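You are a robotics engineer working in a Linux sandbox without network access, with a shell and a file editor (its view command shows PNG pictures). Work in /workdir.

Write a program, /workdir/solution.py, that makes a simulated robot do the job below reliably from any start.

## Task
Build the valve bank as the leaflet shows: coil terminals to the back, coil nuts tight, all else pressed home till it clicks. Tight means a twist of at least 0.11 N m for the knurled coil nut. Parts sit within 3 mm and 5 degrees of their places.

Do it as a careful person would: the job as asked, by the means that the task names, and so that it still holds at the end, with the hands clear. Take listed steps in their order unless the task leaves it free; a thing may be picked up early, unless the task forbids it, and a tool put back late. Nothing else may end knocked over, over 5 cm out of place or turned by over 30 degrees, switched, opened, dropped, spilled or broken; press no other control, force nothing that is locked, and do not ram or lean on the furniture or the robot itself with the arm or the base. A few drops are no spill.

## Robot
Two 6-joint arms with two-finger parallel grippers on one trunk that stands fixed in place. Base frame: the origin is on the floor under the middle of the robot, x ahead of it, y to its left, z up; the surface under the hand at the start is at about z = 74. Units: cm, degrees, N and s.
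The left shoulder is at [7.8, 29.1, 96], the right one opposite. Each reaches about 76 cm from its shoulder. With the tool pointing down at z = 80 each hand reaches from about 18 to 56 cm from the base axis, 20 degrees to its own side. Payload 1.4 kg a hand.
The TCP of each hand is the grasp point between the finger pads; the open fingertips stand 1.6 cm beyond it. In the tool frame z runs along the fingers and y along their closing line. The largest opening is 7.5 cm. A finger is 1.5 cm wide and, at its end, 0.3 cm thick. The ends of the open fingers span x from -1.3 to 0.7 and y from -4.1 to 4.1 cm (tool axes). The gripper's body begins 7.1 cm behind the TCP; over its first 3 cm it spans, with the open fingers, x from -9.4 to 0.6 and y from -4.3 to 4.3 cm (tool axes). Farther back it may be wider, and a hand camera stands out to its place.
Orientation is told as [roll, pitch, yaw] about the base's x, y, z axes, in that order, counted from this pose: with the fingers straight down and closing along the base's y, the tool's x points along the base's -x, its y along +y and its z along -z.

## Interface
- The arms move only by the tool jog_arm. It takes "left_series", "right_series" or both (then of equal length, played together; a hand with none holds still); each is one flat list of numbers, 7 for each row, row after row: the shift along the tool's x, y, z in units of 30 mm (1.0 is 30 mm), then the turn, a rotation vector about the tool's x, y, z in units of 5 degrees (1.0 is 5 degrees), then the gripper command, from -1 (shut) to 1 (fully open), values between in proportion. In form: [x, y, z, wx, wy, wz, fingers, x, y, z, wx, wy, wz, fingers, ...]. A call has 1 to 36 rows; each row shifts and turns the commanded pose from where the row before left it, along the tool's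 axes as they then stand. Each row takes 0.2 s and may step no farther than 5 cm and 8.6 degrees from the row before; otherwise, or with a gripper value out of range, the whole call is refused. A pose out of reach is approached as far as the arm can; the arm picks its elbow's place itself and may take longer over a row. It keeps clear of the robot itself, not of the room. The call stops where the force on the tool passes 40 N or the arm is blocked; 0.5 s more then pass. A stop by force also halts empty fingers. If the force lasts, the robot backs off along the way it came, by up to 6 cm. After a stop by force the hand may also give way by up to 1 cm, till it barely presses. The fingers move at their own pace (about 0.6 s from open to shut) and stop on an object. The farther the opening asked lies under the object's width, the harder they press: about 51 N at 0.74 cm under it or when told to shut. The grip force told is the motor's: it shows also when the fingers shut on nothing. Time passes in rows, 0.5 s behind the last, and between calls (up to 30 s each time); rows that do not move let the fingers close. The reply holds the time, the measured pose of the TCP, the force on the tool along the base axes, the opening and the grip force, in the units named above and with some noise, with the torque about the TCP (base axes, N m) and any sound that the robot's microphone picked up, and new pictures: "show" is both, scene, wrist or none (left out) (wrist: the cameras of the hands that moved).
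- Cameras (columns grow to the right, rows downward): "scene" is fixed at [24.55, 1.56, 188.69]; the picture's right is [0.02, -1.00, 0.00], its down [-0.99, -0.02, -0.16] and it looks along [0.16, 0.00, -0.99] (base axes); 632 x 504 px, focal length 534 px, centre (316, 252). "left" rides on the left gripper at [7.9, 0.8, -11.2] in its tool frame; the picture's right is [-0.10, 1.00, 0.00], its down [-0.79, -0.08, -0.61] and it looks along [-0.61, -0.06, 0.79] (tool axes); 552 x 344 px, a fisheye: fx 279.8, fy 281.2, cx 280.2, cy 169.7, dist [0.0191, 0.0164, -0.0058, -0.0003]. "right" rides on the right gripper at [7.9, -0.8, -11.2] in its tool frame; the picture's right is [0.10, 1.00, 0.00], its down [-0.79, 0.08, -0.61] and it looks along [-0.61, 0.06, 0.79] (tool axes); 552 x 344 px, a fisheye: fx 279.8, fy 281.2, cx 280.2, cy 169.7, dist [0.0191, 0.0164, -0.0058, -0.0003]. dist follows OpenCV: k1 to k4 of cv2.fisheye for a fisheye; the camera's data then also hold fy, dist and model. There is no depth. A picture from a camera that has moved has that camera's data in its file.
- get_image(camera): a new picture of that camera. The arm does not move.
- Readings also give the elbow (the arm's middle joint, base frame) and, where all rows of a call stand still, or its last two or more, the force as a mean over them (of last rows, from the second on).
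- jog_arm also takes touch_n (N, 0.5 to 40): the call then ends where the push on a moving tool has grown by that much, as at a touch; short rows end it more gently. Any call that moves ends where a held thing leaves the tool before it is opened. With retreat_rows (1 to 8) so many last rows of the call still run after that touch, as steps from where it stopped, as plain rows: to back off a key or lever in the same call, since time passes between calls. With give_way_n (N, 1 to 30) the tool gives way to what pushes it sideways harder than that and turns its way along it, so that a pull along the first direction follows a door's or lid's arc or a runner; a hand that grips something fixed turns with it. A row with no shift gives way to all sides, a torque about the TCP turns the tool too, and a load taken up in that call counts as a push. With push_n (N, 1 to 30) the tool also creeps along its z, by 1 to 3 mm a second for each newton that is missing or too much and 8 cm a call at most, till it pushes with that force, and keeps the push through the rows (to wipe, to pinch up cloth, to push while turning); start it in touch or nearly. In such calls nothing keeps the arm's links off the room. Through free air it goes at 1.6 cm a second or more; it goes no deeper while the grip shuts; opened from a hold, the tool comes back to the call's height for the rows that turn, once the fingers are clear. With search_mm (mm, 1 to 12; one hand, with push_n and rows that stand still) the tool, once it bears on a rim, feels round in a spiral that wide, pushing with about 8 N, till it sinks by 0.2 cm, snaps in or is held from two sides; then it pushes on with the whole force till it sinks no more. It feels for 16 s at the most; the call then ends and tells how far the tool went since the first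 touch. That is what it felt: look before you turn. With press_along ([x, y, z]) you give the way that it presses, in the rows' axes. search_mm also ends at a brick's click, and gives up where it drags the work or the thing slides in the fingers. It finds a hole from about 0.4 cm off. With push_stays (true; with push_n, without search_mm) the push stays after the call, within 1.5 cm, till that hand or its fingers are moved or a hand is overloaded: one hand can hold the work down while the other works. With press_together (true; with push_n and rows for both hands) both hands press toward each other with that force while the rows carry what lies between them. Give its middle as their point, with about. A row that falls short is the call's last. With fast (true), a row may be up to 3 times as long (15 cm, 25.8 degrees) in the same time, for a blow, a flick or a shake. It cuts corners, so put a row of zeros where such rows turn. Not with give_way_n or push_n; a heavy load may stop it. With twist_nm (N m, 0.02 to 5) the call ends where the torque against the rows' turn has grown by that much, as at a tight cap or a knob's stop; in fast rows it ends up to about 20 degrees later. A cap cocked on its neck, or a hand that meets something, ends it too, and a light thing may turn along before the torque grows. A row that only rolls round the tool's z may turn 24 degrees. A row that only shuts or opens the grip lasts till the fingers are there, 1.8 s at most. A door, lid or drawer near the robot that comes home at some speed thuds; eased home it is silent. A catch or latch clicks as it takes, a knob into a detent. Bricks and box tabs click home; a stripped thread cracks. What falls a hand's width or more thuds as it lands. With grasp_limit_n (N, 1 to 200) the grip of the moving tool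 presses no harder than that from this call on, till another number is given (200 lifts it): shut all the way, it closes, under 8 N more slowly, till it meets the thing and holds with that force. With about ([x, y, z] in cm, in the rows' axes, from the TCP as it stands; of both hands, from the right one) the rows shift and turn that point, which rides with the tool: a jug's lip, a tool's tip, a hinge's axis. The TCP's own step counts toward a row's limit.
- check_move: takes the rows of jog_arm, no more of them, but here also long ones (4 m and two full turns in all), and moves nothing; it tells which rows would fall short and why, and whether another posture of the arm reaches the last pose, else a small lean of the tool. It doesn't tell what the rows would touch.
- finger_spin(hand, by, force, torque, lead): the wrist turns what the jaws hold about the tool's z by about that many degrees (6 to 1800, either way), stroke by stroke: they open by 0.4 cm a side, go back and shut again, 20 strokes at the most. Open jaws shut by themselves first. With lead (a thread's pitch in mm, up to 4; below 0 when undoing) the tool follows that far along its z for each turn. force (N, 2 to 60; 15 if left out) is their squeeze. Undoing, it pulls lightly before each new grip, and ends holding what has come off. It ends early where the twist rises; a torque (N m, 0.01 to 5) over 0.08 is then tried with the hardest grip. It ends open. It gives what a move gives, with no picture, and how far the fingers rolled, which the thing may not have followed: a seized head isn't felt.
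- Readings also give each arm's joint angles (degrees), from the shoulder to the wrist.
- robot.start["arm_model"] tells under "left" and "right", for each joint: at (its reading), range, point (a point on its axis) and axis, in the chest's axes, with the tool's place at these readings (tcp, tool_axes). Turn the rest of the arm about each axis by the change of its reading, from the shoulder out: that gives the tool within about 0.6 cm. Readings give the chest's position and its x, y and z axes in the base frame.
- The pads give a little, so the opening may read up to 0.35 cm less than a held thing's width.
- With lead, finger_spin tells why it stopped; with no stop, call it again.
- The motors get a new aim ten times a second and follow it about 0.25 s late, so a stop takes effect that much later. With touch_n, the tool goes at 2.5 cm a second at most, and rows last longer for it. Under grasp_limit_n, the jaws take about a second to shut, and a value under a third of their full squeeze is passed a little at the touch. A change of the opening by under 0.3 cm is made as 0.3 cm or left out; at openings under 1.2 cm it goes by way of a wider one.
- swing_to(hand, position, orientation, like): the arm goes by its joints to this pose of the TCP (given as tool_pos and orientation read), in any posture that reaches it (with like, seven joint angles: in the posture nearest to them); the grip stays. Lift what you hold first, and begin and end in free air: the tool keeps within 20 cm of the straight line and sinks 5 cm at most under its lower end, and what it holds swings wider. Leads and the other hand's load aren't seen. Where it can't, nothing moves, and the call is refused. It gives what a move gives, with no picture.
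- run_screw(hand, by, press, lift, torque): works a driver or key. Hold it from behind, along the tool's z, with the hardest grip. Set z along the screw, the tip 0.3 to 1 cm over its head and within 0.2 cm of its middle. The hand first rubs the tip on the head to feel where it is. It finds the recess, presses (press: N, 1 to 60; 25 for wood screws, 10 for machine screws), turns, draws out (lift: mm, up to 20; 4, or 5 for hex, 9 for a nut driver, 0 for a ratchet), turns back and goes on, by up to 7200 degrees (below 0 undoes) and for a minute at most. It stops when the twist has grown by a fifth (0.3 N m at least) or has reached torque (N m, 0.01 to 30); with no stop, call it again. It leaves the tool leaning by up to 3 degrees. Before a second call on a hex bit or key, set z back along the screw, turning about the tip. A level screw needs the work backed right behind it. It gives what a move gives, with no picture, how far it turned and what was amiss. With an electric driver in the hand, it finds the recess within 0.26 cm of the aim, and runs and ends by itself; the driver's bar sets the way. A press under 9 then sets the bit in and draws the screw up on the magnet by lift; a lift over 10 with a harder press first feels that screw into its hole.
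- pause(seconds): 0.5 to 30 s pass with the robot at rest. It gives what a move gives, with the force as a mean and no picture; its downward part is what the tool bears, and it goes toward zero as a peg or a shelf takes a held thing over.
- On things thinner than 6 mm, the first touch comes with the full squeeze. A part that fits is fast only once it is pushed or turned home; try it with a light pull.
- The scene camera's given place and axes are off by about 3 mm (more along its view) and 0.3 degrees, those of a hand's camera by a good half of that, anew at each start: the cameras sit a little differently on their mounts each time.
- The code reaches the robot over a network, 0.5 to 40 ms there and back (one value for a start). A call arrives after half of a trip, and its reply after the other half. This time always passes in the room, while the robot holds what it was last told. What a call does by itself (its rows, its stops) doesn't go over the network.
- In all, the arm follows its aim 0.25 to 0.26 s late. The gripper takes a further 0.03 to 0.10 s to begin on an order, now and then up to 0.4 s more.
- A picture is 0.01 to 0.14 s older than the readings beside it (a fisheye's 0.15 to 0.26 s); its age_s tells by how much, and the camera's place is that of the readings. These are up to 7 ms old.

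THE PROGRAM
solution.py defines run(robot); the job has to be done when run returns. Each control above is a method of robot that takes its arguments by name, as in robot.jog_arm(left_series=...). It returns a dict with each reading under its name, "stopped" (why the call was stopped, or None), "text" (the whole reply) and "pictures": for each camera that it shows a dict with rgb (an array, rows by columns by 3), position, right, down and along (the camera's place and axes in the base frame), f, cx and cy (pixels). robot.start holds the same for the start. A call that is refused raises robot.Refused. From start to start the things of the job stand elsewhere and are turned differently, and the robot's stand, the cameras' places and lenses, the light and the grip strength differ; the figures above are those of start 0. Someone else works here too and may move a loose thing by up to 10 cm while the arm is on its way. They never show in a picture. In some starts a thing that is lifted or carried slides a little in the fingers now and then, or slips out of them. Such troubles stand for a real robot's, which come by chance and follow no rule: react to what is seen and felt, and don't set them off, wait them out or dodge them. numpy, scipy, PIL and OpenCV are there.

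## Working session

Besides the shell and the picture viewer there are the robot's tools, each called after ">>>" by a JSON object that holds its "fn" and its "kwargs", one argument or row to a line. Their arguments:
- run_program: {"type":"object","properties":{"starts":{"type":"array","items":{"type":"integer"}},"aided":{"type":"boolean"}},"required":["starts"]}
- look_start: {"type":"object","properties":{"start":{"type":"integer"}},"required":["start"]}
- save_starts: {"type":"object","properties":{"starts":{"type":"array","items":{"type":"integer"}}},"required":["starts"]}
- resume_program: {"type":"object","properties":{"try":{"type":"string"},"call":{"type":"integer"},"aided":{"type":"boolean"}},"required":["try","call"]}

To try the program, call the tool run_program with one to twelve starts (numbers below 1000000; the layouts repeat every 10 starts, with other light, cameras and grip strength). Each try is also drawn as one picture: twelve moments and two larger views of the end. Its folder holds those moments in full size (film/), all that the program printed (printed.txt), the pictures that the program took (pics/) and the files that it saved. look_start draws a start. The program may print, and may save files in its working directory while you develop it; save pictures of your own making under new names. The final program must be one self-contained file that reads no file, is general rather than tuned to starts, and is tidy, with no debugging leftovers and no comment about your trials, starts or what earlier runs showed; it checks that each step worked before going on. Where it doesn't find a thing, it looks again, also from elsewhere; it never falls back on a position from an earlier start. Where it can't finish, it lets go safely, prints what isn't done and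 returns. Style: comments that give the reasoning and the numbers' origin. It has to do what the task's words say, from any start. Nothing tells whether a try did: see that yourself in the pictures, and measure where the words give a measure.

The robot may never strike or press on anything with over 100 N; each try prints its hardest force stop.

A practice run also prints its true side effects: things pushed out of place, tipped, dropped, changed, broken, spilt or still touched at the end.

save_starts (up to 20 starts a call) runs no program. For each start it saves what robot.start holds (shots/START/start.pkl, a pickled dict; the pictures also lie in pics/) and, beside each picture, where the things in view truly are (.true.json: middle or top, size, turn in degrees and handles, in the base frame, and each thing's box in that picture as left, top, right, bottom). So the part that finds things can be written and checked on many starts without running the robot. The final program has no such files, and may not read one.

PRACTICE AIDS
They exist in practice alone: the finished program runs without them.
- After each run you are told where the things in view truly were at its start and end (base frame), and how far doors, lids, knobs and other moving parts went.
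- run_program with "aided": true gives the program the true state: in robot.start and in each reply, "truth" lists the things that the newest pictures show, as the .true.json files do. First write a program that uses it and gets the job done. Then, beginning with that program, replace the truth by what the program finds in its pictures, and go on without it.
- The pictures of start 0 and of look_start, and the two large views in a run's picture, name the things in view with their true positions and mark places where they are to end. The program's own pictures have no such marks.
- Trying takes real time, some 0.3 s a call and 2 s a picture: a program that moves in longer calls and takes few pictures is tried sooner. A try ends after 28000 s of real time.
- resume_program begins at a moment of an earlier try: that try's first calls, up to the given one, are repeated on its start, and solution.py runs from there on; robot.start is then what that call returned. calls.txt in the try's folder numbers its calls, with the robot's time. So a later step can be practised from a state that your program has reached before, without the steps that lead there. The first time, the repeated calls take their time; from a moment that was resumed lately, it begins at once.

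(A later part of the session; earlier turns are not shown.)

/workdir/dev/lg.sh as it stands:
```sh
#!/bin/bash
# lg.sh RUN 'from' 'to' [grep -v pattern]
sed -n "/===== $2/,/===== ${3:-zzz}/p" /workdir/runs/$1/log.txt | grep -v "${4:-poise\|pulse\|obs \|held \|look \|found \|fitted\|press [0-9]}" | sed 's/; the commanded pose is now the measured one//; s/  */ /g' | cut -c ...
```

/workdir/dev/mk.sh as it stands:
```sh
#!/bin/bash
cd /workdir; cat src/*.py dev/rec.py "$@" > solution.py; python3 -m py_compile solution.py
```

```bash
cd /workdir; W=200 dev/lg.sh 035_start12 'stopper in the orange' 'zzz' 'poise\|pulse\|obs \|held \|look \|fitted\|press [0-9]\|rest \|lower\|find \|touch' | head -90; grep "found\|confirm" runs/035_start12/log.txt | head -12 | sed 's/  */ /g'
```

```text
===== stopper in the orange valve 2924.9 2900.4 1403
 found gauge [ 34.1 -17.33 75.51] clear 1
 found silencer [ 42.06 -36.1 74.88] clear 0
 found silencer [ 61.49 -21.17 74.88] clear 0
 found nipple [36.22 -6.96 74.87] clear 0
 seen stopper [47.36 -9.83 79. ] 0.43
 confirm stopper [47.36 -9.83 79. ] False
 seen stopper False 0.0
 seen stopper [47.8 -9.53 78.23] 0.22
 seen stopper [47.9 -9.18 78.23] 0.41
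 confirm stopper [47.89 -9.6 78.23] True
== hunted stopper [47.89 -9.6 78.23] 0 0.41
 later silencer [ 61.41 -21.08 74.88] 7.15
== early stopper [47.89 -9.6 78.23]
 confirm stopper [47.17 -9.71 79. ] True
== hard stopper [47.17 -9.71 79. ] 9.71 inf [-10. 0. 0.]
== drag stopper [47.17 -9.71 79. ] [-10. 0. 0.] lean 17.5 [-0.95 0. 0.3 -0. 1. -0. -0.3 -0. -0.95]
 drag [-10. 0. 0.] 1.5 [-0.25 0.01 -0.47 -0.81 0.42 0.16] [-2.3, -1.3, 3.8]
 dragged [-10.39 -0.53 -0.89 -1.08 1.57 -0.16] [4.4, 2.6, -1.7] 
 found gauge [ 34.1 -17.33 75.51] clear 1
 found silencer [ 42.06 -36.1 74.88] clear 0
 found silencer [ 61.49 -21.17 74.88] clear 0
 found nipple [36.22 -6.96 74.87] clear 0
 found stopper [39.19 -9.66 75.4 ] kept 1
 confirm stopper [39.19 -9.66 75.4 ] False
 seen stopper [45.06 -9.68 78.23] 0.31
 seen stopper False 0.0
 seen stopper [46.59 -9.4 78.23] 0.32
 seen stopper [46.58 -9.42 78.23] 0.32
 seen stopper [45.24 -9.7 78.23] 0.43
 confirm stopper [45.1 -9.73 78.23] True
== hunted stopper [45.1 -9.73 78.23] 0 0.43
 later silencer [ 61.42 -21.08 74.88] 7.12
== early stopper [45.1 -9.73 78.23]
 confirm stopper [45.13 -9.73 78.23] True
== hard stopper [45.13 -9.73 78.23] 13.47 inf [-6. 0. 0.]
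== drag stopper [45.13 -9.73 78.23] [-6. 0. 0.] lean 22.5 [-0.92 0. 0.38 -0. 1. -0. -0.38 -0. -0.92]
 drag [-6. 0. 0.] 1.5 [-0.04 0.1 -0.21 -0.95 -0.44 -0.04] [-1.2, -1.6, 2.4]
 dragged [-6.3 -0.5 -0.79 -1.33 0.89 -0.23] [3.3, 1.9, -1.0] 
 found gauge [ 34.1 -17.33 75.51] clear 1
 found silencer [ 42.06 -36.1 74.88] clear 0
 found silencer [ 61.49 -21.17 74.88] clear 0
 found nipple [36.22 -6.96 74.87] clear 0
 found stopper [41.46 -9.85 74.63] clear 0
 later silencer [ 61.41 -21.07 74.88] 7.16
 pick stopper R [41.45 -9.9 74.63] lean 50.0 yaw 0.13 w 1.27 $ 2.48 10.8 True False
 confirm stopper [41.39 -9.83 74.63] True
 pick stopper R [41.39 -9.83 74.63] lean 50.0 yaw 0.89 w 1.27 $ 2.48 10.8 True False
 pick stopper R [41.44 -9.81 74.63] lean 50.0 yaw 1.14 w 1.27 $ 2.48 10.8 True False
 grasp stopper width 1.15 1.27 56.0 [ 0.04 0.2 0.2 0.23 -0.63 0.32]
 entry 2 [ 0.29 0.06 0.83 -0.09 -1.45 -0.13]
 !! ['heard: snap']
 pressed stopper in the orange valve True True [ 0.05 0.22 0.47 0.85 0.01 103.02]
 off stopper in the orange valve [ 0.04 0. 0.06 -0.07 1.28 0. ] [([45.8, -11.8, 80.8], -10.0, 0)]
===== back silencer 3710.1 3877.2 1913
 later silencer [ 61.41 -21.07 74.88] 7.18
 pick silencer R [ 61.41 -21.07 74.88] lean -0.0 yaw 127.47 w 1.78 $ 4.68 28.1 False False
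 pick silencer R [ 61.53 -21.13 74.88] lean -0.0 yaw 125.48 w 1.78 $ 4.17 27.59 False False
 grasp silencer width 1.66 1.78 55.9 [ 0.11 0.01 0.42 -0.87 -0.3 -0.32]
 pick silencer R [ 35.2 -27.81 74.88] lean -30.0 yaw -105.31 w 1.78 $ 1.78 5.76 True False
 pick silencer R [ 34.86 -27.66 74.88] lean -30.0 yaw -106.1 w 1.78 $ 1.78 5.76 True False
 grasp silencer width 1.66 1.78 55.7 [ 0.12 -0.16 0.19 -0.35 -0.66 0.06]
 entry 1 [ 0.2 -0.01 0.5 0.43 -1.8 0.08]
 search [ 0.39 0.22 -0. ] 3979.9
 pressed back silencer True True [ 0.39 0.22 -0. -0.41 -3.05 30.19]
 off back silencer [-0.01 0.01 -0.04 -0.26 -0.08 0. ] []
===== front silencer 3710.1 3984.7 1972
 pick silencer R [ 42.02 -36.04 74.88] lean 10.0 yaw -14.21 w 1.78 $ 0.0 21.27 False False
 pick silencer R [ 41.97 -35.96 74.88] lean 10.0 yaw -16.59 w 1.78 $ 0.0 21.27 False False
 grasp silencer width 1.66 1.78 56.2 [ 0.21 -0.2 0.46 -0.04 -0.61 -0.15]
 pick silencer R [ 36.22 -28.82 74.88] lean -30.0 yaw -90.36 w 1.78 $ 1.78 5.76 True False
 pick silencer R [ 35.89 -28.72 74.88] lean -30.0 yaw -90.17 w 1.78 $ 1.78 5.76 True False
 grasp silencer width 1.66 1.78 55.7 [ 0.08 -0.06 0.11 -0.19 -0.18 0.35]
 entry 1 [ 0.22 0.01 0.37 -0.38 -1.43 -0.21]
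 !! ['heard: snap']
 pressed front silencer True True [ 0.09 0.21 0.43 -0.63 -0.92 60.09]
 off front silencer [-0.05 0.01 0.33 0.38 -0.92 0. ] []
===== gauge 3710.1 4065.3 2022
 pick gauge L [ 34.1 -17.28 75.51] lean 35.27 yaw -90.04 w 3.9 $ 0.71 1.81 True False
 pick gauge L [ 34.1 -17.58 75.51] lean 35.27 yaw -90.63 w 3.9 $ 0.71 1.81 True False
 grasp gauge width 3.86 3.9 56.1 [-0.19 -0.12 -0.16 -0.92 -0.21 -0.54]
 entry 2 [ 0.12 -0.02 0.41 0.12 -0.43 -0.35]
 !! ['heard: snap']
 pressed gauge True True [ 0.19 -0.09 0. 0.14 0.15 -105.11]
 off gauge [-0.01 -0.03 0.1 0.54 0.39 -0.01] [([50.5, 8.0, 78.3], 9.0, 0)]
===== nipple 4133.9 4072.8 2060
 pick nipple R [36.21 -7.02 74.87] lean -30.0 yaw 135.12 w 1.74 $ 1.78 7.06 True False
 pick nipple R [36.22 -7.02 74.87] lean -30.0 yaw 134.77 w 1.74 $ 1.78 7.06 True False
 grasp nipple width 1.63 1.74 56.0 [-0.01 0.03 0.01 0.39 0.17 0.02]
 entry 2 [ 0.14 0.25 0.92 1.12 -2.95 -0.69]
 found gauge [ 34.1 -17.33 75.51] clear 1
 found silencer [ 42.06 -36.1 74.88] clear 0
 found silencer [ 61.49 -21.17 74.88] clear 0
 found nipple [36.22 -6.96 74.87] clear 0
 found gauge [ 34.1 -17.33 75.51] clear 1
 found silencer [ 42.06 -36.1 74.88] clear 0
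 found silencer [ 61.49 -21.17 74.88] clear 0
 found nipple [36.22 -6.96 74.87] clear 0
 look 12 confirm stopper 3018.5
 look 13 confirm stopper 3024.1
 look 14 confirm stopper 3032.1
 confirm stopper [47.36 -9.83 79. ] False
```

View /workdir/runs/035_start12/film.png

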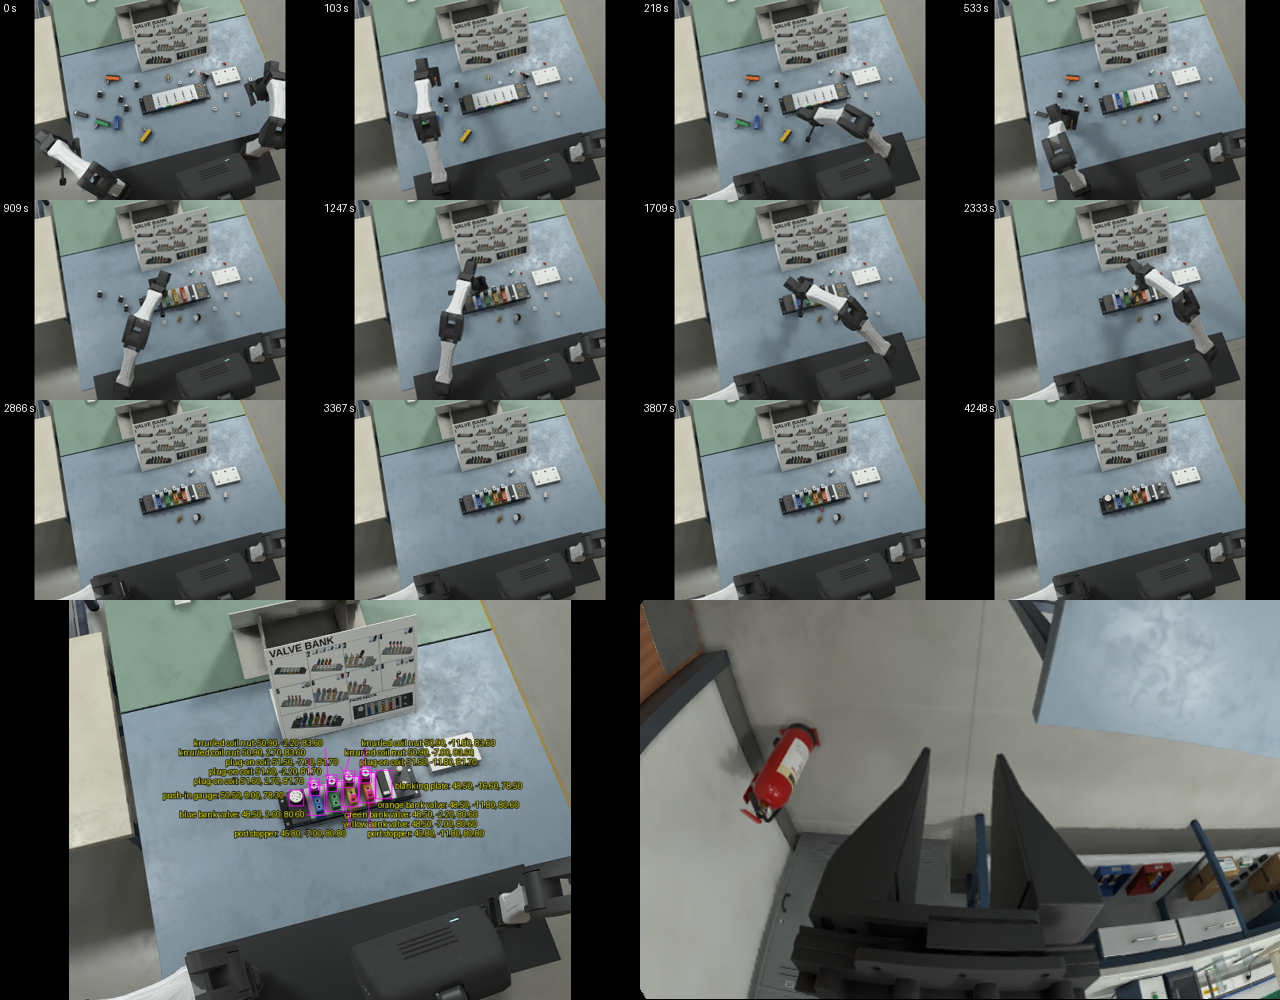

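```bash
cd /workdir; dev/mk.sh; cp -r src dev/src_v8; df -h . | tail -1
```

```text
/dev/vda        252G  7.6G   74G  10% /
```

>>> {"fn": "run_program", "kwargs": {
  "starts": [50,51,52,53,54,55,56,57,58,59],
  "aided": true
}}

```text
start 50: the program ran to its end; ended at 3235 s after 2103 calls; force stops 0; side effects: none; picture: runs/036_start50/film.png
truly, at the start (base frame, cm): plug-on coil middle [54.5, 43.7, 75.3], turned -101.0 degrees; plug-on coil middle [45.0, 22.2, 75.3], turned -78.0 degrees; plug-on coil middle [60.7, 27.3, 75.3], turned -62.0 degrees; plug-on coil middle [64.7, 11.2, 75.3], turned -83.0 degrees; blue bank valve middle [48.6, 28.3, 77.0], turned -121.0 degrees; green bank valve middle [33.7, 29.9, 75.1], turned -97.0 degrees; yellow bank valve middle [63.0, 2.0, 75.1], turned 174.0 degrees; orange bank valve middle [72.4, 33.0, 75.1], turned 80.0 degrees; knurled coil nut middle [37.4, -34.8, 74.6], turned -1.0 degrees; knurled coil nut middle [27.3, -31.9, 74.6], turned -37.0 degrees; knurled coil nut middle [59.4, -18.8, 74.6], turned 147.0 degrees; knurled coil nut middle [42.9, -46.8, 74.6], turned -130.0 degrees; blanking plate middle [43.7, 40.4, 74.9], turned 51.0 degrees; port stopper middle [39.0, -30.4, 74.6], turned -105.0 degrees; port stopper middle [62.7, -32.1, 74.6], turned 152.0 degrees; push-in gauge middle [33.8, -27.3, 76.1], turned 105.0 degrees
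truly, at the end (base frame, cm): plug-on coil middle [51.6, -6.8, 81.7], turned -90.0 degrees; plug-on coil middle [51.6, 7.7, 81.7], turned -91.0 degrees; plug-on coil middle [51.5, -2.0, 81.7], turned -90.0 degrees; plug-on coil middle [51.6, 2.7, 81.7], turned -90.0 degrees; blue bank valve middle [48.5, 7.7, 80.7], turned -90.0 degrees; green bank valve middle [48.5, 2.8, 80.6], turned -90.0 degrees; yellow bank valve middle [48.5, -2.0, 80.6], turned -90.0 degrees; orange bank valve middle [48.5, -6.8, 80.6], turned -90.0 degrees; knurled coil nut middle [50.9, 2.8, 83.6], turned 36.0 degrees; knurled coil nut middle [50.9, -2.0, 83.6], turned -24.0 degrees; knurled coil nut middle [50.9, 7.7, 83.6], turned -146.0 degrees; knurled coil nut middle [50.9, -6.8, 83.6], turned 6.0 degrees; blanking plate middle [48.5, -11.6, 78.5], turned -90.0 degrees; port stopper middle [45.8, -2.0, 80.8], turned 138.0 degrees; port stopper middle [45.8, -6.8, 80.8], turned 154.0 degrees; push-in gauge middle [50.5, 13.0, 78.3], turned 68.0 degrees
The valve bank is built.

start 51: the program ran to its end; ended at 3780 s after 2442 calls; force stops 0; side effects: none; picture: runs/036_start51/film.png
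truly, at the start (base frame, cm): plug-on coil middle [51.1, 37.2, 75.3], turned -59.0 degrees; plug-on coil middle [49.6, 23.0, 75.3], turned -101.0 degrees; plug-on coil middle [51.2, 27.8, 75.3], turned -88.0 degrees; plug-on coil middle [57.3, 27.7, 75.3], turned -87.0 degrees; blue bank valve middle [38.6, 20.8, 77.0], turned -72.0 degrees; green bank valve middle [43.5, 48.5, 75.1], turned -34.0 degrees; yellow bank valve middle [66.5, 14.7, 75.1], turned -155.0 degrees; orange bank valve middle [57.2, 50.7, 75.1], turned 97.0 degrees; knurled coil nut middle [37.1, -31.8, 74.6], turned -110.0 degrees; knurled coil nut middle [42.1, -5.5, 74.6], turned 158.0 degrees; knurled coil nut middle [29.0, -10.7, 74.6], turned 91.0 degrees; knurled coil nut middle [67.6, -9.3, 74.6], turned 73.0 degrees; blanking plate middle [67.2, -2.7, 74.9], turned -137.0 degrees; port stopper middle [37.6, -46.0, 74.6], turned -17.0 degrees; port stopper middle [50.9, -27.1, 74.6], turned 141.0 degrees; push-in gauge middle [42.8, -16.8, 76.1], turned -178.0 degrees
truly, at the end (base frame, cm): plug-on coil middle [56.6, -6.9, 81.7], turned -89.0 degrees; plug-on coil middle [56.6, 7.6, 81.7], turned -91.0 degrees; plug-on coil middle [56.6, -2.1, 81.7], turned -89.0 degrees; plug-on coil middle [56.6, 2.9, 81.7], turned -90.0 degrees; blue bank valve middle [53.5, 7.6, 80.7], turned -90.0 degrees; green bank valve middle [53.5, 2.9, 80.7], turned -90.0 degrees; yellow bank valve middle [53.5, -2.0, 80.6], turned -91.0 degrees; orange bank valve middle [53.5, -6.8, 80.6], turned -91.0 degrees; knurled coil nut middle [55.9, -6.8, 83.6], turned -68.0 degrees; knurled coil nut middle [56.0, 7.6, 83.6], turned -108.0 degrees; knurled coil nut middle [55.9, -2.0, 83.6], turned 76.0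 degrees; knurled coil nut middle [55.9, 3.0, 83.6], turned 79.0 degrees; blanking plate middle [53.5, -11.6, 78.5], turned -90.0 degrees; port stopper middle [50.8, -6.8, 80.8], turned 155.0 degrees; port stopper middle [50.8, -2.0, 80.8], turned -152.0 degrees; push-in gauge middle [55.5, 13.0, 78.3], turned 64.0 degrees
The valve bank is built.

start 52: the program ran to its end; ended at 3334 s after 2054 calls; force stops 0; side effects: none; picture: runs/036_start52/film.png
truly, at the start (base frame, cm): plug-on coil middle [61.8, 33.8, 75.3], turned -115.0 degrees; plug-on coil middle [49.8, 21.0, 75.3], turned -103.0 degrees; plug-on coil middle [55.8, 22.7, 75.3], turned -123.0 degrees; plug-on coil middle [62.6, 12.0, 75.3], turned -96.0 degrees; blue bank valve middle [42.7, 27.9, 77.0], turned -103.0 degrees; green bank valve middle [43.3, 36.5, 75.1], turned -28.0 degrees; yellow bank valve middle [32.4, 14.9, 75.1], turned -135.0 degrees; orange bank valve middle [68.2, 25.3, 75.1], turned -15.0 degrees; knurled coil nut middle [30.7, -38.7, 74.6], turned -94.0 degrees; knurled coil nut middle [57.0, -12.5, 74.6], turned 35.0 degrees; knurled coil nut middle [48.6, -52.8, 74.6], turned -153.0 degrees; knurled coil nut middle [36.7, -27.1, 74.6], turned -111.0 degrees; blanking plate middle [52.5, 46.4, 74.9], turned 150.0 degrees; port stopper middle [62.4, -41.4, 74.6], turned 57.0 degrees; port stopper middle [58.9, -26.3, 74.6], turned -145.0 degrees; push-in gauge middle [56.5, -27.5, 75.5], turned 102.0 degrees
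truly, at the end (base frame, cm): plug-on coil middle [51.6, -11.8, 81.7], turned -91.0 degrees; plug-on coil middle [51.5, -2.2, 81.8], turned -89.0 degrees; plug-on coil middle [51.6, -7.0, 81.7], turned -89.0 degrees; plug-on coil middle [51.6, 2.7, 81.7], turned -89.0 degrees; blue bank valve middle [48.5, 2.6, 80.6], turned -90.0 degrees; green bank valve middle [48.5, -2.2, 80.7], turned -90.0 degrees; yellow bank valve middle [48.5, -7.0, 80.6], turned -90.0 degrees; orange bank valve middle [48.5, -11.8, 80.6], turned -90.0 degrees; knurled coil nut middle [50.9, -7.0, 83.6], turned -52.0 degrees; knurled coil nut middle [50.9, 2.7, 83.6], turned -170.0 degrees; knurled coil nut middle [50.9, -11.8, 83.6], turned 17.0 degrees; knurled coil nut middle [50.9, -2.2, 83.7], turned -64.0 degrees; blanking plate middle [48.5, -16.6, 78.5], turned -90.0 degrees; port stopper middle [45.8, -11.8, 80.8], turned -123.0 degrees; port stopper middle [45.8, -6.9, 80.8], turned 156.0 degrees; push-in gauge middle [50.5, 8.0, 78.3], turned 53.0 degrees
yellow valve: the part slipped out of the fingers
The valve bank is built.

start 53: the program ran to its end; ended at 3561 s after 2221 calls; force stops 0; side effects: none; picture: runs/036_start53/film.png
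truly, at the start (base frame, cm): plug-on coil middle [43.8, 31.4, 75.3], turned -115.0 degrees; plug-on coil middle [48.0, 38.1, 75.3], turned -102.0 degrees; plug-on coil middle [62.0, 27.4, 75.3], turned -85.0 degrees; plug-on coil middle [58.2, 9.8, 75.3], turned -110.0 degrees; blue bank valve middle [46.3, 25.1, 77.0], turned -60.0 degrees; green bank valve middle [61.3, 51.4, 75.1], turned -179.0 degrees; yellow bank valve middle [33.3, -9.5, 75.1], turned 46.0 degrees; orange bank valve middle [30.5, 33.4, 75.1], turned -114.0 degrees; knurled coil nut middle [63.2, -10.5, 74.6], turned 164.0 degrees; knurled coil nut middle [36.0, -22.0, 74.6], turned 32.0 degrees; knurled coil nut middle [69.1, -34.2, 74.6], turned -28.0 degrees; knurled coil nut middle [46.8, -36.1, 74.6], turned 163.0 degrees; blanking plate middle [55.0, 36.1, 74.9], turned 151.0 degrees; port stopper middle [65.2, -19.1, 74.6], turned -42.0 degrees; port stopper middle [35.8, -36.3, 74.6], turned 145.0 degrees; push-in gauge middle [50.4, -49.3, 76.1], turned 176.0 degrees
truly, at the end (base frame, cm): plug-on coil middle [51.6, -2.0, 81.7], turned -91.0 degrees; plug-on coil middle [51.5, -6.8, 81.8], turned -90.0 degrees; plug-on coil middle [51.6, 2.8, 81.7], turned -90.0 degrees; plug-on coil middle [51.6, 7.6, 81.7], turned -90.0 degrees; blue bank valve middle [48.5, 7.6, 80.6], turned -90.0 degrees; green bank valve middle [48.5, 2.8, 80.7], turned -90.0 degrees; yellow bank valve middle [48.5, -2.0, 80.6], turned -90.0 degrees; orange bank valve middle [48.5, -6.8, 80.7], turned -90.0 degrees; knurled coil nut middle [50.9, 7.7, 83.6], turned -167.0 degrees; knurled coil nut middle [50.9, 2.8, 83.6], turned 64.0 degrees; knurled coil nut middle [50.9, -6.8, 83.6], turned 42.0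 degrees; knurled coil nut middle [50.9, -2.0, 83.6], turned -145.0 degrees; blanking plate middle [48.5, -11.6, 78.5], turned -90.0 degrees; port stopper middle [45.8, -2.0, 80.8], turned -123.0 degrees; port stopper middle [45.8, -6.8, 80.8], turned 109.0 degrees; push-in gauge middle [50.5, 13.0, 78.3], turned -139.0 degrees
yellow valve: the arm was stopped on its way
yellow valve: the arm was stopped
back silencer: the part sits askew in the fingers
The valve bank is built.

start 54: the program ran to its end; ended at 3063 s after 1927 calls; force stops 1, the hardest at 40 N; side effects: none; picture: runs/036_start54/film.png
truly, at the start (base frame, cm): plug-on coil middle [45.2, 43.1, 75.3], turned 35.0 degrees; plug-on coil middle [66.7, 24.1, 75.3], turned -80.0 degrees; plug-on coil middle [54.3, 24.9, 75.3], turned -68.0 degrees; plug-on coil middle [51.1, 18.0, 75.3], turned -108.0 degrees; blue bank valve middle [45.4, 24.6, 77.0], turned -105.0 degrees; green bank valve middle [33.8, 33.7, 75.1], turned 0.0 degrees; yellow bank valve middle [32.7, 11.6, 75.1], turned -121.0 degrees; orange bank valve middle [66.5, 39.1, 75.1], turned 45.0 degrees; knurled coil nut middle [69.8, -45.7, 74.6], turned -45.0 degrees; knurled coil nut middle [40.4, -34.6, 74.6], turned -14.0 degrees; knurled coil nut middle [62.8, -34.0, 74.6], turned -153.0 degrees; knurled coil nut middle [39.2, -16.8, 74.6], turned 49.0 degrees; blanking plate middle [62.1, 12.9, 74.9], turned -71.0 degrees; port stopper middle [67.7, -34.6, 74.6], turned 73.0 degrees; port stopper middle [60.8, -52.8, 74.6], turned 131.0 degrees; push-in gauge middle [45.8, -56.0, 76.1], turned -168.0 degrees
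truly, at the end (base frame, cm): plug-on coil middle [51.5, -11.8, 81.8], turned -90.0 degrees; plug-on coil middle [51.6, -7.1, 81.7], turned -92.0 degrees; plug-on coil middle [51.5, -2.4, 81.8], turned -91.0 degrees; plug-on coil middle [51.6, 2.6, 81.7], turned -91.0 degrees; blue bank valve middle [48.5, 2.6, 80.6], turned -90.0 degrees; green bank valve middle [48.5, -2.3, 80.7], turned -90.0 degrees; yellow bank valve middle [48.5, -7.0, 80.6], turned -90.0 degrees; orange bank valve middle [48.5, -11.8, 80.7], turned -91.0 degrees; knurled coil nut middle [50.9, -11.8, 83.6], turned 118.0 degrees; knurled coil nut middle [50.9, -7.0, 83.6], turned -147.0 degrees; knurled coil nut middle [50.9, -2.4, 83.7], turned -54.0 degrees; knurled coil nut middle [50.9, 2.5, 83.6], turned 171.0 degrees; blanking plate middle [48.5, -16.6, 78.5], turned -90.0 degrees; port stopper middle [45.8, -7.0, 80.8], turned 132.0 degrees; port stopper middle [45.8, -11.8, 80.8], turned -84.0 degrees; push-in gauge middle [50.5, 8.0, 78.3], turned -52.0 degrees
blue valve: a finger has landed on something
green valve: the part slipped out of the fingers
The valve bank is built.

start 55: the program ran to its end; ended at 3139 s after 2015 calls; force stops 0; side effects: none; picture: runs/036_start55/film.png
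truly, at the start (base frame, cm): plug-on coil middle [59.7, 35.2, 75.3], turned -8.0 degrees; plug-on coil middle [60.3, 22.8, 75.3], turned -76.0 degrees; plug-on coil middle [44.0, 27.7, 75.3], turned -81.0 degrees; plug-on coil middle [51.0, 22.1, 75.3], turned -53.0 degrees; blue bank valve middle [36.8, 23.5, 77.0], turned -90.0 degrees; green bank valve middle [57.7, 45.1, 75.1], turned 46.0 degrees; yellow bank valve middle [36.3, -1.6, 75.1], turned -20.0 degrees; orange bank valve middle [33.7, 35.1, 75.1], turned -2.0 degrees; knurled coil nut middle [63.2, -40.7, 74.6], turned -123.0 degrees; knurled coil nut middle [63.3, -35.7, 74.6], turned 58.0 degrees; knurled coil nut middle [57.0, -28.5, 74.6], turned -67.0 degrees; knurled coil nut middle [34.4, -30.7, 74.6], turned 175.0 degrees; blanking plate middle [33.0, 12.1, 74.9], turned 57.0 degrees; port stopper middle [57.2, -16.7, 74.6], turned -93.0 degrees; port stopper middle [37.3, -20.3, 74.6], turned -71.0 degrees; push-in gauge middle [59.4, 0.4, 76.1], turned -179.0 degrees
truly, at the end (base frame, cm): plug-on coil middle [51.5, -11.8, 81.7], turned -91.0 degrees; plug-on coil middle [51.5, -2.2, 81.7], turned -90.0 degrees; plug-on coil middle [51.6, -7.1, 81.7], turned -91.0 degrees; plug-on coil middle [51.6, 2.4, 81.8], turned -93.0 degrees; blue bank valve middle [48.5, 2.5, 80.7], turned -90.0 degrees; green bank valve middle [48.5, -2.2, 80.6], turned -90.0 degrees; yellow bank valve middle [48.5, -7.0, 80.6], turned -90.0 degrees; orange bank valve middle [48.5, -11.8, 80.6], turned -90.0 degrees; knurled coil nut middle [50.9, -11.8, 83.6], turned -68.0 degrees; knurled coil nut middle [50.9, -7.0, 83.6], turned 166.0 degrees; knurled coil nut middle [50.9, 2.4, 83.7], turned 33.0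 degrees; knurled coil nut middle [50.9, -2.2, 83.6], turned -148.0 degrees; blanking plate middle [48.5, -16.6, 78.5], turned -90.0 degrees; port stopper middle [45.8, -7.0, 80.8], turned 112.0 degrees; port stopper middle [45.8, -11.8, 80.8], turned -166.0 degrees; push-in gauge middle [50.5, 8.0, 78.3], turned 129.0 degrees
The valve bank is built.

start 56: the program ran to its end; ended at 2937 s after 1839 calls; force stops 0; side effects: none; picture: runs/036_start56/film.png
truly, at the start (base frame, cm): plug-on coil middle [66.1, 22.6, 75.3], turned -87.0 degrees; plug-on coil middle [56.2, 22.9, 75.3], turned -110.0 degrees; plug-on coil middle [48.6, 7.2, 75.3], turned -111.0 degrees; plug-on coil middle [65.2, 6.1, 75.3], turned -61.0 degrees; blue bank valve middle [37.5, 2.0, 77.0], turned -106.0 degrees; green bank valve middle [40.9, 28.0, 75.1], turned 80.0 degrees; yellow bank valve middle [63.0, -3.9, 75.1], turned -66.0 degrees; orange bank valve middle [42.5, 16.3, 77.0], turned -117.0 degrees; knurled coil nut middle [37.8, -14.8, 74.6], turned -75.0 degrees; knurled coil nut middle [34.0, -48.8, 74.6], turned 84.0 degrees; knurled coil nut middle [37.4, -24.3, 74.6], turned -151.0 degrees; knurled coil nut middle [37.6, -29.6, 74.6], turned -17.0 degrees; blanking plate middle [60.0, 29.8, 74.9], turned 124.0 degrees; port stopper middle [63.2, -54.8, 74.6], turned 101.0 degrees; port stopper middle [39.6, -40.9, 74.6], turned -64.0 degrees; push-in gauge middle [34.0, -41.9, 76.1], turned -158.0 degrees
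truly, at the end (base frame, cm): plug-on coil middle [51.5, -21.9, 81.7], turned -90.0 degrees; plug-on coil middle [51.5, -17.1, 81.7], turned -91.0 degrees; plug-on coil middle [51.6, -7.5, 81.7], turned -91.0 degrees; plug-on coil middle [51.6, -12.3, 81.7], turned -90.0 degrees; blue bank valve middle [48.5, -7.4, 80.6], turned -90.0 degrees; green bank valve middle [48.5, -12.2, 80.7], turned -90.0 degrees; yellow bank valve middle [48.5, -17.0, 80.6], turned -90.0 degrees; orange bank valve middle [48.5, -21.8, 80.6], turned -90.0 degrees; knurled coil nut middle [50.9, -7.5, 83.6], turned 65.0 degrees; knurled coil nut middle [50.9, -21.8, 83.6], turned -157.0 degrees; knurled coil nut middle [50.9, -12.2, 83.6], turned -116.0 degrees; knurled coil nut middle [50.9, -17.0, 83.6], turned 108.0 degrees; blanking plate middle [48.5, -26.6, 78.5], turned -90.0 degrees; port stopper middle [45.8, -21.8, 80.8], turned -78.0 degrees; port stopper middle [45.8, -17.0, 80.8], turned 106.0 degrees; push-in gauge middle [50.5, -2.0, 78.3], turned -171.0 degrees
The valve bank is built.

start 57: the program did not end by itself; ended at 497 s after 258 calls; force stops 0; side effects: none; picture: runs/036_start57/film.png
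truly, at the start (base frame, cm): plug-on coil middle [66.7, 18.8, 75.3], turned -96.0 degrees; plug-on coil middle [64.9, 12.3, 75.3], turned -94.0 degrees; plug-on coil middle [52.3, 15.1, 75.3], turned -108.0 degrees; plug-on coil middle [60.4, -5.4, 75.3], turned -53.0 degrees; blue bank valve middle [38.1, 9.2, 77.0], turned -67.0 degrees; green bank valve middle [45.8, 32.3, 75.1], turned 88.0 degrees; yellow bank valve middle [73.0, 10.4, 75.1], turned 22.0 degrees; orange bank valve middle [75.8, 24.8, 75.1], turned 165.0 degrees; knurled coil nut middle [44.9, -38.5, 74.6], turned 45.0 degrees; knurled coil nut middle [57.5, -36.1, 74.6], turned -45.0 degrees; knurled coil nut middle [33.0, -54.9, 74.6], turned 104.0 degrees; knurled coil nut middle [38.9, -38.7, 74.6], turned -142.0 degrees; blanking plate middle [61.5, -18.4, 74.9], turned -63.0 degrees; port stopper middle [64.2, -41.4, 74.6], turned -115.0 degrees; port stopper middle [69.4, -57.6, 74.6], turned -12.0 degrees; push-in gauge middle [41.6, -31.8, 76.1], turned -174.0 degrees
truly, at the end (base frame, cm): plug-on coil middle [66.7, 18.8, 75.3], turned -96.0 degrees; plug-on coil middle [64.9, 12.3, 75.3], turned -94.0 degrees; plug-on coil middle [52.3, 15.1, 75.3], turned -108.0 degrees; plug-on coil middle [36.0, -1.2, 75.3], turned -89.0 degrees; blue bank valve middle [48.5, -7.4, 80.6], turned -90.0 degrees; green bank valve middle [48.5, -12.2, 80.7], turned -90.0 degrees; yellow bank valve middle [73.0, 10.4, 75.1], turned 22.0 degrees; orange bank valve middle [75.8, 24.8, 75.1], turned 165.0 degrees; knurled coil nut middle [44.9, -38.5, 74.6], turned 45.0 degrees; knurled coil nut middle [57.5, -36.1, 74.6], turned -45.0 degrees; knurled coil nut middle [33.0, -54.9, 74.6],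 turned 104.0 degrees; knurled coil nut middle [38.9, -38.7, 74.6], turned -142.0 degrees; blanking plate middle [33.8, -17.6, 74.9], turned 0.0 degrees; port stopper middle [64.2, -41.4, 74.6], turned -115.0 degrees; port stopper middle [65.1, -56.0, 74.6], turned 110.0 degrees; push-in gauge middle [41.6, -31.8, 76.1], turned -174.0 degrees

start 58: the program ran to its end; ended at 8216 s after 4194 calls; force stops 1, the hardest at 40 N; side effects: none; picture: runs/036_start58/film.png
truly, at the start (base frame, cm): plug-on coil middle [44.2, 21.0, 75.3], turned 136.0 degrees; plug-on coil middle [49.8, 13.5, 75.3], turned 78.0 degrees; plug-on coil middle [61.6, 12.0, 75.3], turned -91.0 degrees; plug-on coil middle [57.8, 7.3, 75.3], turned -83.0 degrees; blue bank valve middle [64.1, 21.0, 75.1], turned -26.0 degrees; green bank valve middle [45.8, 34.8, 75.1], turned 166.0 degrees; yellow bank valve middle [30.7, -6.7, 75.1], turned -76.0 degrees; orange bank valve middle [29.0, 29.4, 75.1], turned -15.0 degrees; knurled coil nut middle [39.0, -17.9, 74.6], turned 80.0 degrees; knurled coil nut middle [39.6, -64.1, 74.6], turned 138.0 degrees; knurled coil nut middle [40.0, -28.2, 74.6], turned -110.0 degrees; knurled coil nut middle [70.7, -55.9, 74.6], turned -69.0 degrees; blanking plate middle [68.9, 7.2, 74.9], turned 176.0 degrees; port stopper middle [55.1, -63.4, 74.6], turned -9.0 degrees; port stopper middle [63.6, -55.7, 74.6], turned -21.0 degrees; push-in gauge middle [58.3, -33.3, 76.1], turned 57.0 degrees
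truly, at the end (base frame, cm): plug-on coil middle [51.6, -21.9, 81.7], turned -90.0 degrees; plug-on coil middle [51.6, -12.3, 81.7], turned -90.0 degrees; plug-on coil middle [51.5, -17.0, 81.7], turned -90.0 degrees; plug-on coil middle [51.6, -7.5, 81.7], turned -91.0 degrees; blue bank valve middle [48.5, -7.4, 80.6], turned -90.0 degrees; green bank valve middle [48.5, -12.2, 80.6], turned -90.0 degrees; yellow bank valve middle [48.5, -17.0, 80.6], turned -90.0 degrees; orange bank valve middle [48.5, -21.8, 80.6], turned -90.0 degrees; knurled coil nut middle [50.9, -7.5, 83.6], turned -155.0 degrees; knurled coil nut middle [50.9, -17.0, 83.6], turned -128.0 degrees; knurled coil nut middle [50.9, -12.3, 83.6], turned -11.0 degrees; knurled coil nut middle [69.3, -55.3, 75.0], turned -124.0 degrees; blanking plate middle [48.5, -26.6, 78.5], turned -90.0 degrees; port stopper middle [45.8, -21.8, 80.8], turned -89.0 degrees; port stopper middle [45.8, -17.0, 80.8], turned 138.0 degrees; push-in gauge middle [50.5, -2.0, 78.3], turned 57.0 degrees
blue valve: it is nowhere to be seen
nut on the orange valve: it is nowhere to be seen
nut on the orange valve: it is nowhere to be seen
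nut on the orange valve: it is nowhere to be seen
nut on the orange valve: it is nowhere to be seen
nut on the orange valve: it is nowhere to be seen
nut on the orange valve: it is nowhere to be seen
nut on the orange valve: it is nowhere to be seen
nut on the orange valve: it is nowhere to be seen
nut on the orange valve: it is nowhere to be seen
Not done: nut on the orange valve

start 59: the program ran to its end; ended at 3605 s after 2273 calls; force stops 1, the hardest at 40 N; side effects: none; picture: runs/036_start59/film.png
truly, at the start (base frame, cm): plug-on coil middle [40.9, 25.9, 75.3], turned 143.0 degrees; plug-on coil middle [43.4, 14.5, 75.3], turned -87.0 degrees; plug-on coil middle [56.1, 10.0, 75.3], turned -106.0 degrees; plug-on coil middle [59.0, 1.3, 75.3], turned 114.0 degrees; blue bank valve middle [47.5, 9.2, 77.0], turned -91.0 degrees; green bank valve middle [49.0, 25.7, 75.1], turned -93.0 degrees; yellow bank valve middle [62.1, -18.6, 75.1], turned 51.0 degrees; orange bank valve middle [31.9, 27.9, 75.1], turned 35.0 degrees; knurled coil nut middle [34.3, -32.6, 74.6], turned -53.0 degrees; knurled coil nut middle [61.1, -27.7, 74.6], turned 146.0 degrees; knurled coil nut middle [41.9, -49.9, 74.6], turned -129.0 degrees; knurled coil nut middle [47.6, -69.4, 74.6], turned 30.0 degrees; blanking plate middle [71.7, 26.4, 74.9], turned -10.0 degrees; port stopper middle [63.0, -35.5, 74.6], turned -116.0 degrees; port stopper middle [41.1, -28.3, 74.6], turned 53.0 degrees; push-in gauge middle [36.5, -58.0, 76.1], turned -126.0 degrees
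truly, at the end (base frame, cm): plug-on coil middle [51.6, -21.7, 81.7], turned -89.0 degrees; plug-on coil middle [51.6, -17.0, 81.8], turned -91.0 degrees; plug-on coil middle [51.6, -12.2, 81.7], turned -91.0 degrees; plug-on coil middle [51.6, -7.4, 81.7], turned -90.0 degrees; blue bank valve middle [48.5, -7.4, 80.6], turned -90.0 degrees; green bank valve middle [48.5, -12.2, 80.6], turned -90.0 degrees; yellow bank valve middle [48.5, -17.0, 80.7], turned -91.0 degrees; orange bank valve middle [48.5, -21.8, 80.6], turned -90.0 degrees; knurled coil nut middle [50.9, -21.8, 83.6], turned -40.0 degrees; knurled coil nut middle [50.9, -7.4, 83.6], turned -108.0 degrees; knurled coil nut middle [50.9, -12.2, 83.6], turned -49.0 degrees; knurled coil nut middle [50.9, -17.0, 83.6], turned -142.0 degrees; blanking plate middle [48.5, -26.6, 78.5], turned -90.0 degrees; port stopper middle [45.8, -21.8, 80.8], turned -46.0 degrees; port stopper middle [45.8, -17.0, 80.8], turned 132.0 degrees; push-in gauge middle [50.5, -2.0, 78.3], turned 22.0 degrees
coil on the orange valve: the part does not find its seat
nut on the green valve: the part is not where it was
stopper in the yellow valve: the part or its seat is not in sight
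The valve bank is built.
```

```bash
cd /workdir; ls -la runs/036_start57; cat runs/036_start57/printed.txt | tail; tail -25 runs/036_start57/log.txt | sed 's/  */ /g' | cut -c1-200; tail -3 runs/036_start57/calls.txt; dmesg 2>/dev/null | tail -5; free -m
```

```text
total 5468
drwxr-xr-x   4 agent agent    4096 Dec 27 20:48 .
drwxr-xr-x 109 agent agent    4096 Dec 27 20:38 ..
-rw-r--r--   1 agent agent    5057 Jan  1  1970 calls.txt
drwxr-xr-x   2 agent agent    4096 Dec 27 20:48 film
-rw-r--r--   1 agent agent 1387000 Jan  1  1970 film.png
-rw-r--r--   1 agent agent       5 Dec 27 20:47 lags.pkl
-rw-r--r--   1 agent agent   23153 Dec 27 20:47 log.txt
-rw-r--r--   1 agent agent    4019 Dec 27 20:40 map.pkl
drwxr-xr-x   2 agent agent    4096 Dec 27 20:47 pics
-rw-r--r--   1 agent agent       0 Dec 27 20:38 printed.txt
-rw-r--r--   1 agent agent 4004968 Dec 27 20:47 rec.pkl
-rw-r--r--   1 agent agent  141849 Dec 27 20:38 solution.py
 look 39 insert green valve 484.1
 obs 1 20.7 reach 5 share 0.87 1302 [ 0. 0.03 0.01 0.01 -0.05 0.01]
 held 0 0.0 0.8 663 [-0.02 -0.01 0.01 -0.09 0.04 -0.03]
 poise 0.31 [-0.03 0.04 0. 1.28 2.03 0.08] [-0.01 -0.17 -0.26 -0.07 -0. 0. ]
 entry 2 [ 0.11 0.01 0.3 -1.12 -2.37 -0.07]
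 lower 1.48 1.91 [-0.03 0.98 0.01 -0.4 -0.01 -0. ] [-1.68 1.37]
 press 4 [ 48.93 -12.29 78.04] [0.2, 0.7, 6.3] 2.18 
 press 8 [ 48.97 -12.27 77.98] [1.5, 0.5, 9.3] 2.18 
 press 12 [ 48.9 -12.13 77.95] [1.9, 0.5, 13.6] 2.18 
 press 16 [ 48.87 -12.16 77.73] [1.8, 0.1, 18.4] 2.18 
 !! ['heard: snap']
 press 20 [ 48.8 -12.17 77.27] [3.6, 0.7, 22.0] 2.18 heard: snap 
 pressed green valve True True [ 0.03 0.16 -0.23 -0.91 -1.91 -0.05]
 look 40 check green valve 496.6
 obs 1 20.7 reach 7 share 0.87 1046 [-0.02 -0. 0.03 0.09 -0.02 0.01]
 fitted green valve 0.0 0.88 652 [ 0.06 -0.04 -0.02 -0.96 0.06 0.03]
 off green valve [ 0.06 -0.04 -0.02 -0.96 0.06 0.03] [([48.5, -12.2, 80.7], -90.0, 1)]
===== yellow valve 428.3 496.6 565
 later yellow valve [73.14 10.01 75.1 ] 6.22
 later coil [66.83 18.52 75.27] 1.42
 later coil [65.05 11.95 75.27] 1.52
 later silencer [ 59.35 -29.38 74.88] 1.73
 later stopper [ 65.07 -56.02 74.63] 9.82
 later stopper [ 64.29 -41.4 74.63] 9.95
 later nut [ 57.63 -36.18 74.61] 1.26
256 495.1 s jog_arm
257 495.8 s swing_to
258 496.6 s jog_arm
               total        used        free      shared  buff/cache   available
Mem:            3984         376        3463          13         392        3608
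Swap:              0           0           0
```

```bash
cd /workdir; python3 dev/st.py 036_ | sed 's/pre: | stock \[(.blue.: | //' | fold -w 230
```

```text
## 036_start50
blue: R43 L30 L10! | green: L-30 L20! | yellow: L-30 L20! | orange: L50 R-30 R20! | plate: L0 R10! | coil blue: L10+ | coil green: L20+ | coil yellow: L30+ | coil orange: L40+ | nut blue: R40xx+(12) | nut green: R30+(14) | nut yel
low: R20+(15) | nut orange: R20+(13) | stopper yellow: R10 R50! | stopper orange: R30 R40! | back silencer: R30 R-30! | front silencer: R0 R-30! | gauge: L40! | nipple: R-30+ttt
## 036_start51
blue: drag L40 R45 drag R30 L20! | green: L-30 L20! | yellow: L-30 L-30 L30! | orange: L50 R20! | plate: R20! | coil blue: L30+ | coil green: L30+ | coil yellow: L40+ | coil orange: L50s+ | nut blue: L30+(14) | nut green: L30+(16)
 | nut yellow: R30+(16) | nut orange: R30+(16) | stopper yellow: R10 L40+tt | stopper orange: R40!ttttttt | back silencer: R-30s+t | front silencer: R40 R-30! | gauge: L5! | nipple: R-30+t
## 036_start52
blue: R35 blk R25 R20 L20! | green: L40 L20! | yellow: L-30 R20 <slipped out of> L-30 R20s! | orange: L40 R20s! | plate: L10 R20! | coil blue: L30+ | coil green: L30+ | coil yellow: L40+ | coil orange: L50+ | nut blue: L20+(15) | 
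nut green: R30+(16) | nut yellow: R20+(14) | nut orange: R20+(14) | stopper yellow: R30 R50! | stopper orange: R35 R50! | back silencer: R0 R-30s! | front silencer: R10 R-30! | gauge: L35! | nipple: R-30+t
## 036_start53
blue: L20 R42 L10! | green: L30 L-40 L20! | yellow: <arm was stoppe> <arm was stoppe> R0 R-30 R20s! | orange: L-30 R20s! | plate: L0 R20! | coil blue: L10+ | coil green: L20+ | coil yellow: L30+ | coil orange: L40+ | nut blue: R40
xx+(12) | nut green: R30+(18) | nut yellow: R30+(16) | nut orange: R40xx+(14) | stopper yellow: R40 L40s! | stopper orange: R10 R50! | back silencer: R5 R-30 <sits askew in > R-30! | front silencer: R28! | gauge: R50+t | nipple: R
-30+t
## 036_start54
blue: <a finger has l> R30 L20s! | green: L0 <slipped out of> L0 L40 L20s! | yellow: L-30 R20! | orange: L50 R20! | plate: L30 R10! | coil blue: L20+ | coil green: L30+ | coil yellow: L40+ | coil orange: L0 R10+ | nut blue: L30+(1
5) | nut green: R30+(14) | nut yellow: R20+(12) | nut orange: R40+(12) | stopper yellow: R40 R50! | stopper orange: R30 R40! | back silencer: R-30! | front silencer: R28! | gauge: R30! | nipple: R10 R-30+t
## 036_start55
blue: R20 L10! | green: L50 L20! | yellow: R-30 R20! | orange: L0 L-40 R20! | plate: R10! | coil blue: L20+ | coil green: L30+ | coil yellow: L40+ | coil orange: L50+t | nut blue: R30+(14) | nut green: R20+(14) | nut yellow: R30+(
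12) | nut orange: R30+(12) | stopper yellow: R-10 R50! | stopper orange: L50+t | back silencer: R-30! | front silencer: R-30! | gauge: L30! | nipple: R-30+ttt
## 036_start56
blue: R30 L40 R10! | green: L40 R20! | yellow: L40 R20! | orange: L10 R20! | plate: L30 R10! | coil blue: R40+ | coil green: R10+ | coil yellow: L20 R10+ | coil orange: L40 R10+ | nut blue: R20+(12) | nut green: R10+(12) | nut yel
low: R10+(12) | nut orange: R10+(12) | stopper yellow: R50! | stopper orange: R40 R50! | back silencer: R39 R-30+t | front silencer: R50! | gauge: R-20! | nipple: R30 R-30!
## 036_start57
blue: R20 R30 drag R10! | green: L40 R20! | yellow:
## 036_start58
blue: blk L30 drag drag <it is nowhere > L40 R10s! | green: L0 L40 R20s! | yellow: L40 R20s! | orange: L20 L-40 R20s! | plate: L0 R10! | coil blue: L-10 R20+ | coil green: L20 R20+ | coil yellow: R10+ | coil orange: L0 R10+ | nut 
blue: R20+(13) | nut green: R20+(12) | nut yellow: R10+(12) | nut orange: <it is nowhere > <it is nowhere > <it is nowhere > <it is nowhere > <it is nowhere > <it is nowhere > <it is nowhere > <it is nowhere > | stopper yellow: R4
0! | stopper orange: R40! | back silencer: R20 R-30+t | front silencer: R10 R-30! | gauge: R20! | nipple: R10 R-30! <it is nowhere >
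## 036_start59
blue: drag R30 L30s! | green: L40 R20! | yellow: R30 R20! | orange: L0 R-30 R20! | plate: L0 R10 R10! | coil blue: R10+ | coil green: L40+ | coil yellow: R30+ | coil orange: R50sxsxsxsxsx <does not find > L0 R10+ | nut blue: R20+(
12) | nut green: <is not where i> R10+(12) | nut yellow: R30+(12) | nut orange: R10+(12) | stopper yellow: R40 <or its seat is> R50! | stopper orange: R-30 R50! | back silencer: R9 R-30sxsx! | front silencer: R10 R-30! | gauge: R2
0! | nipple: R10 R-30+t
```

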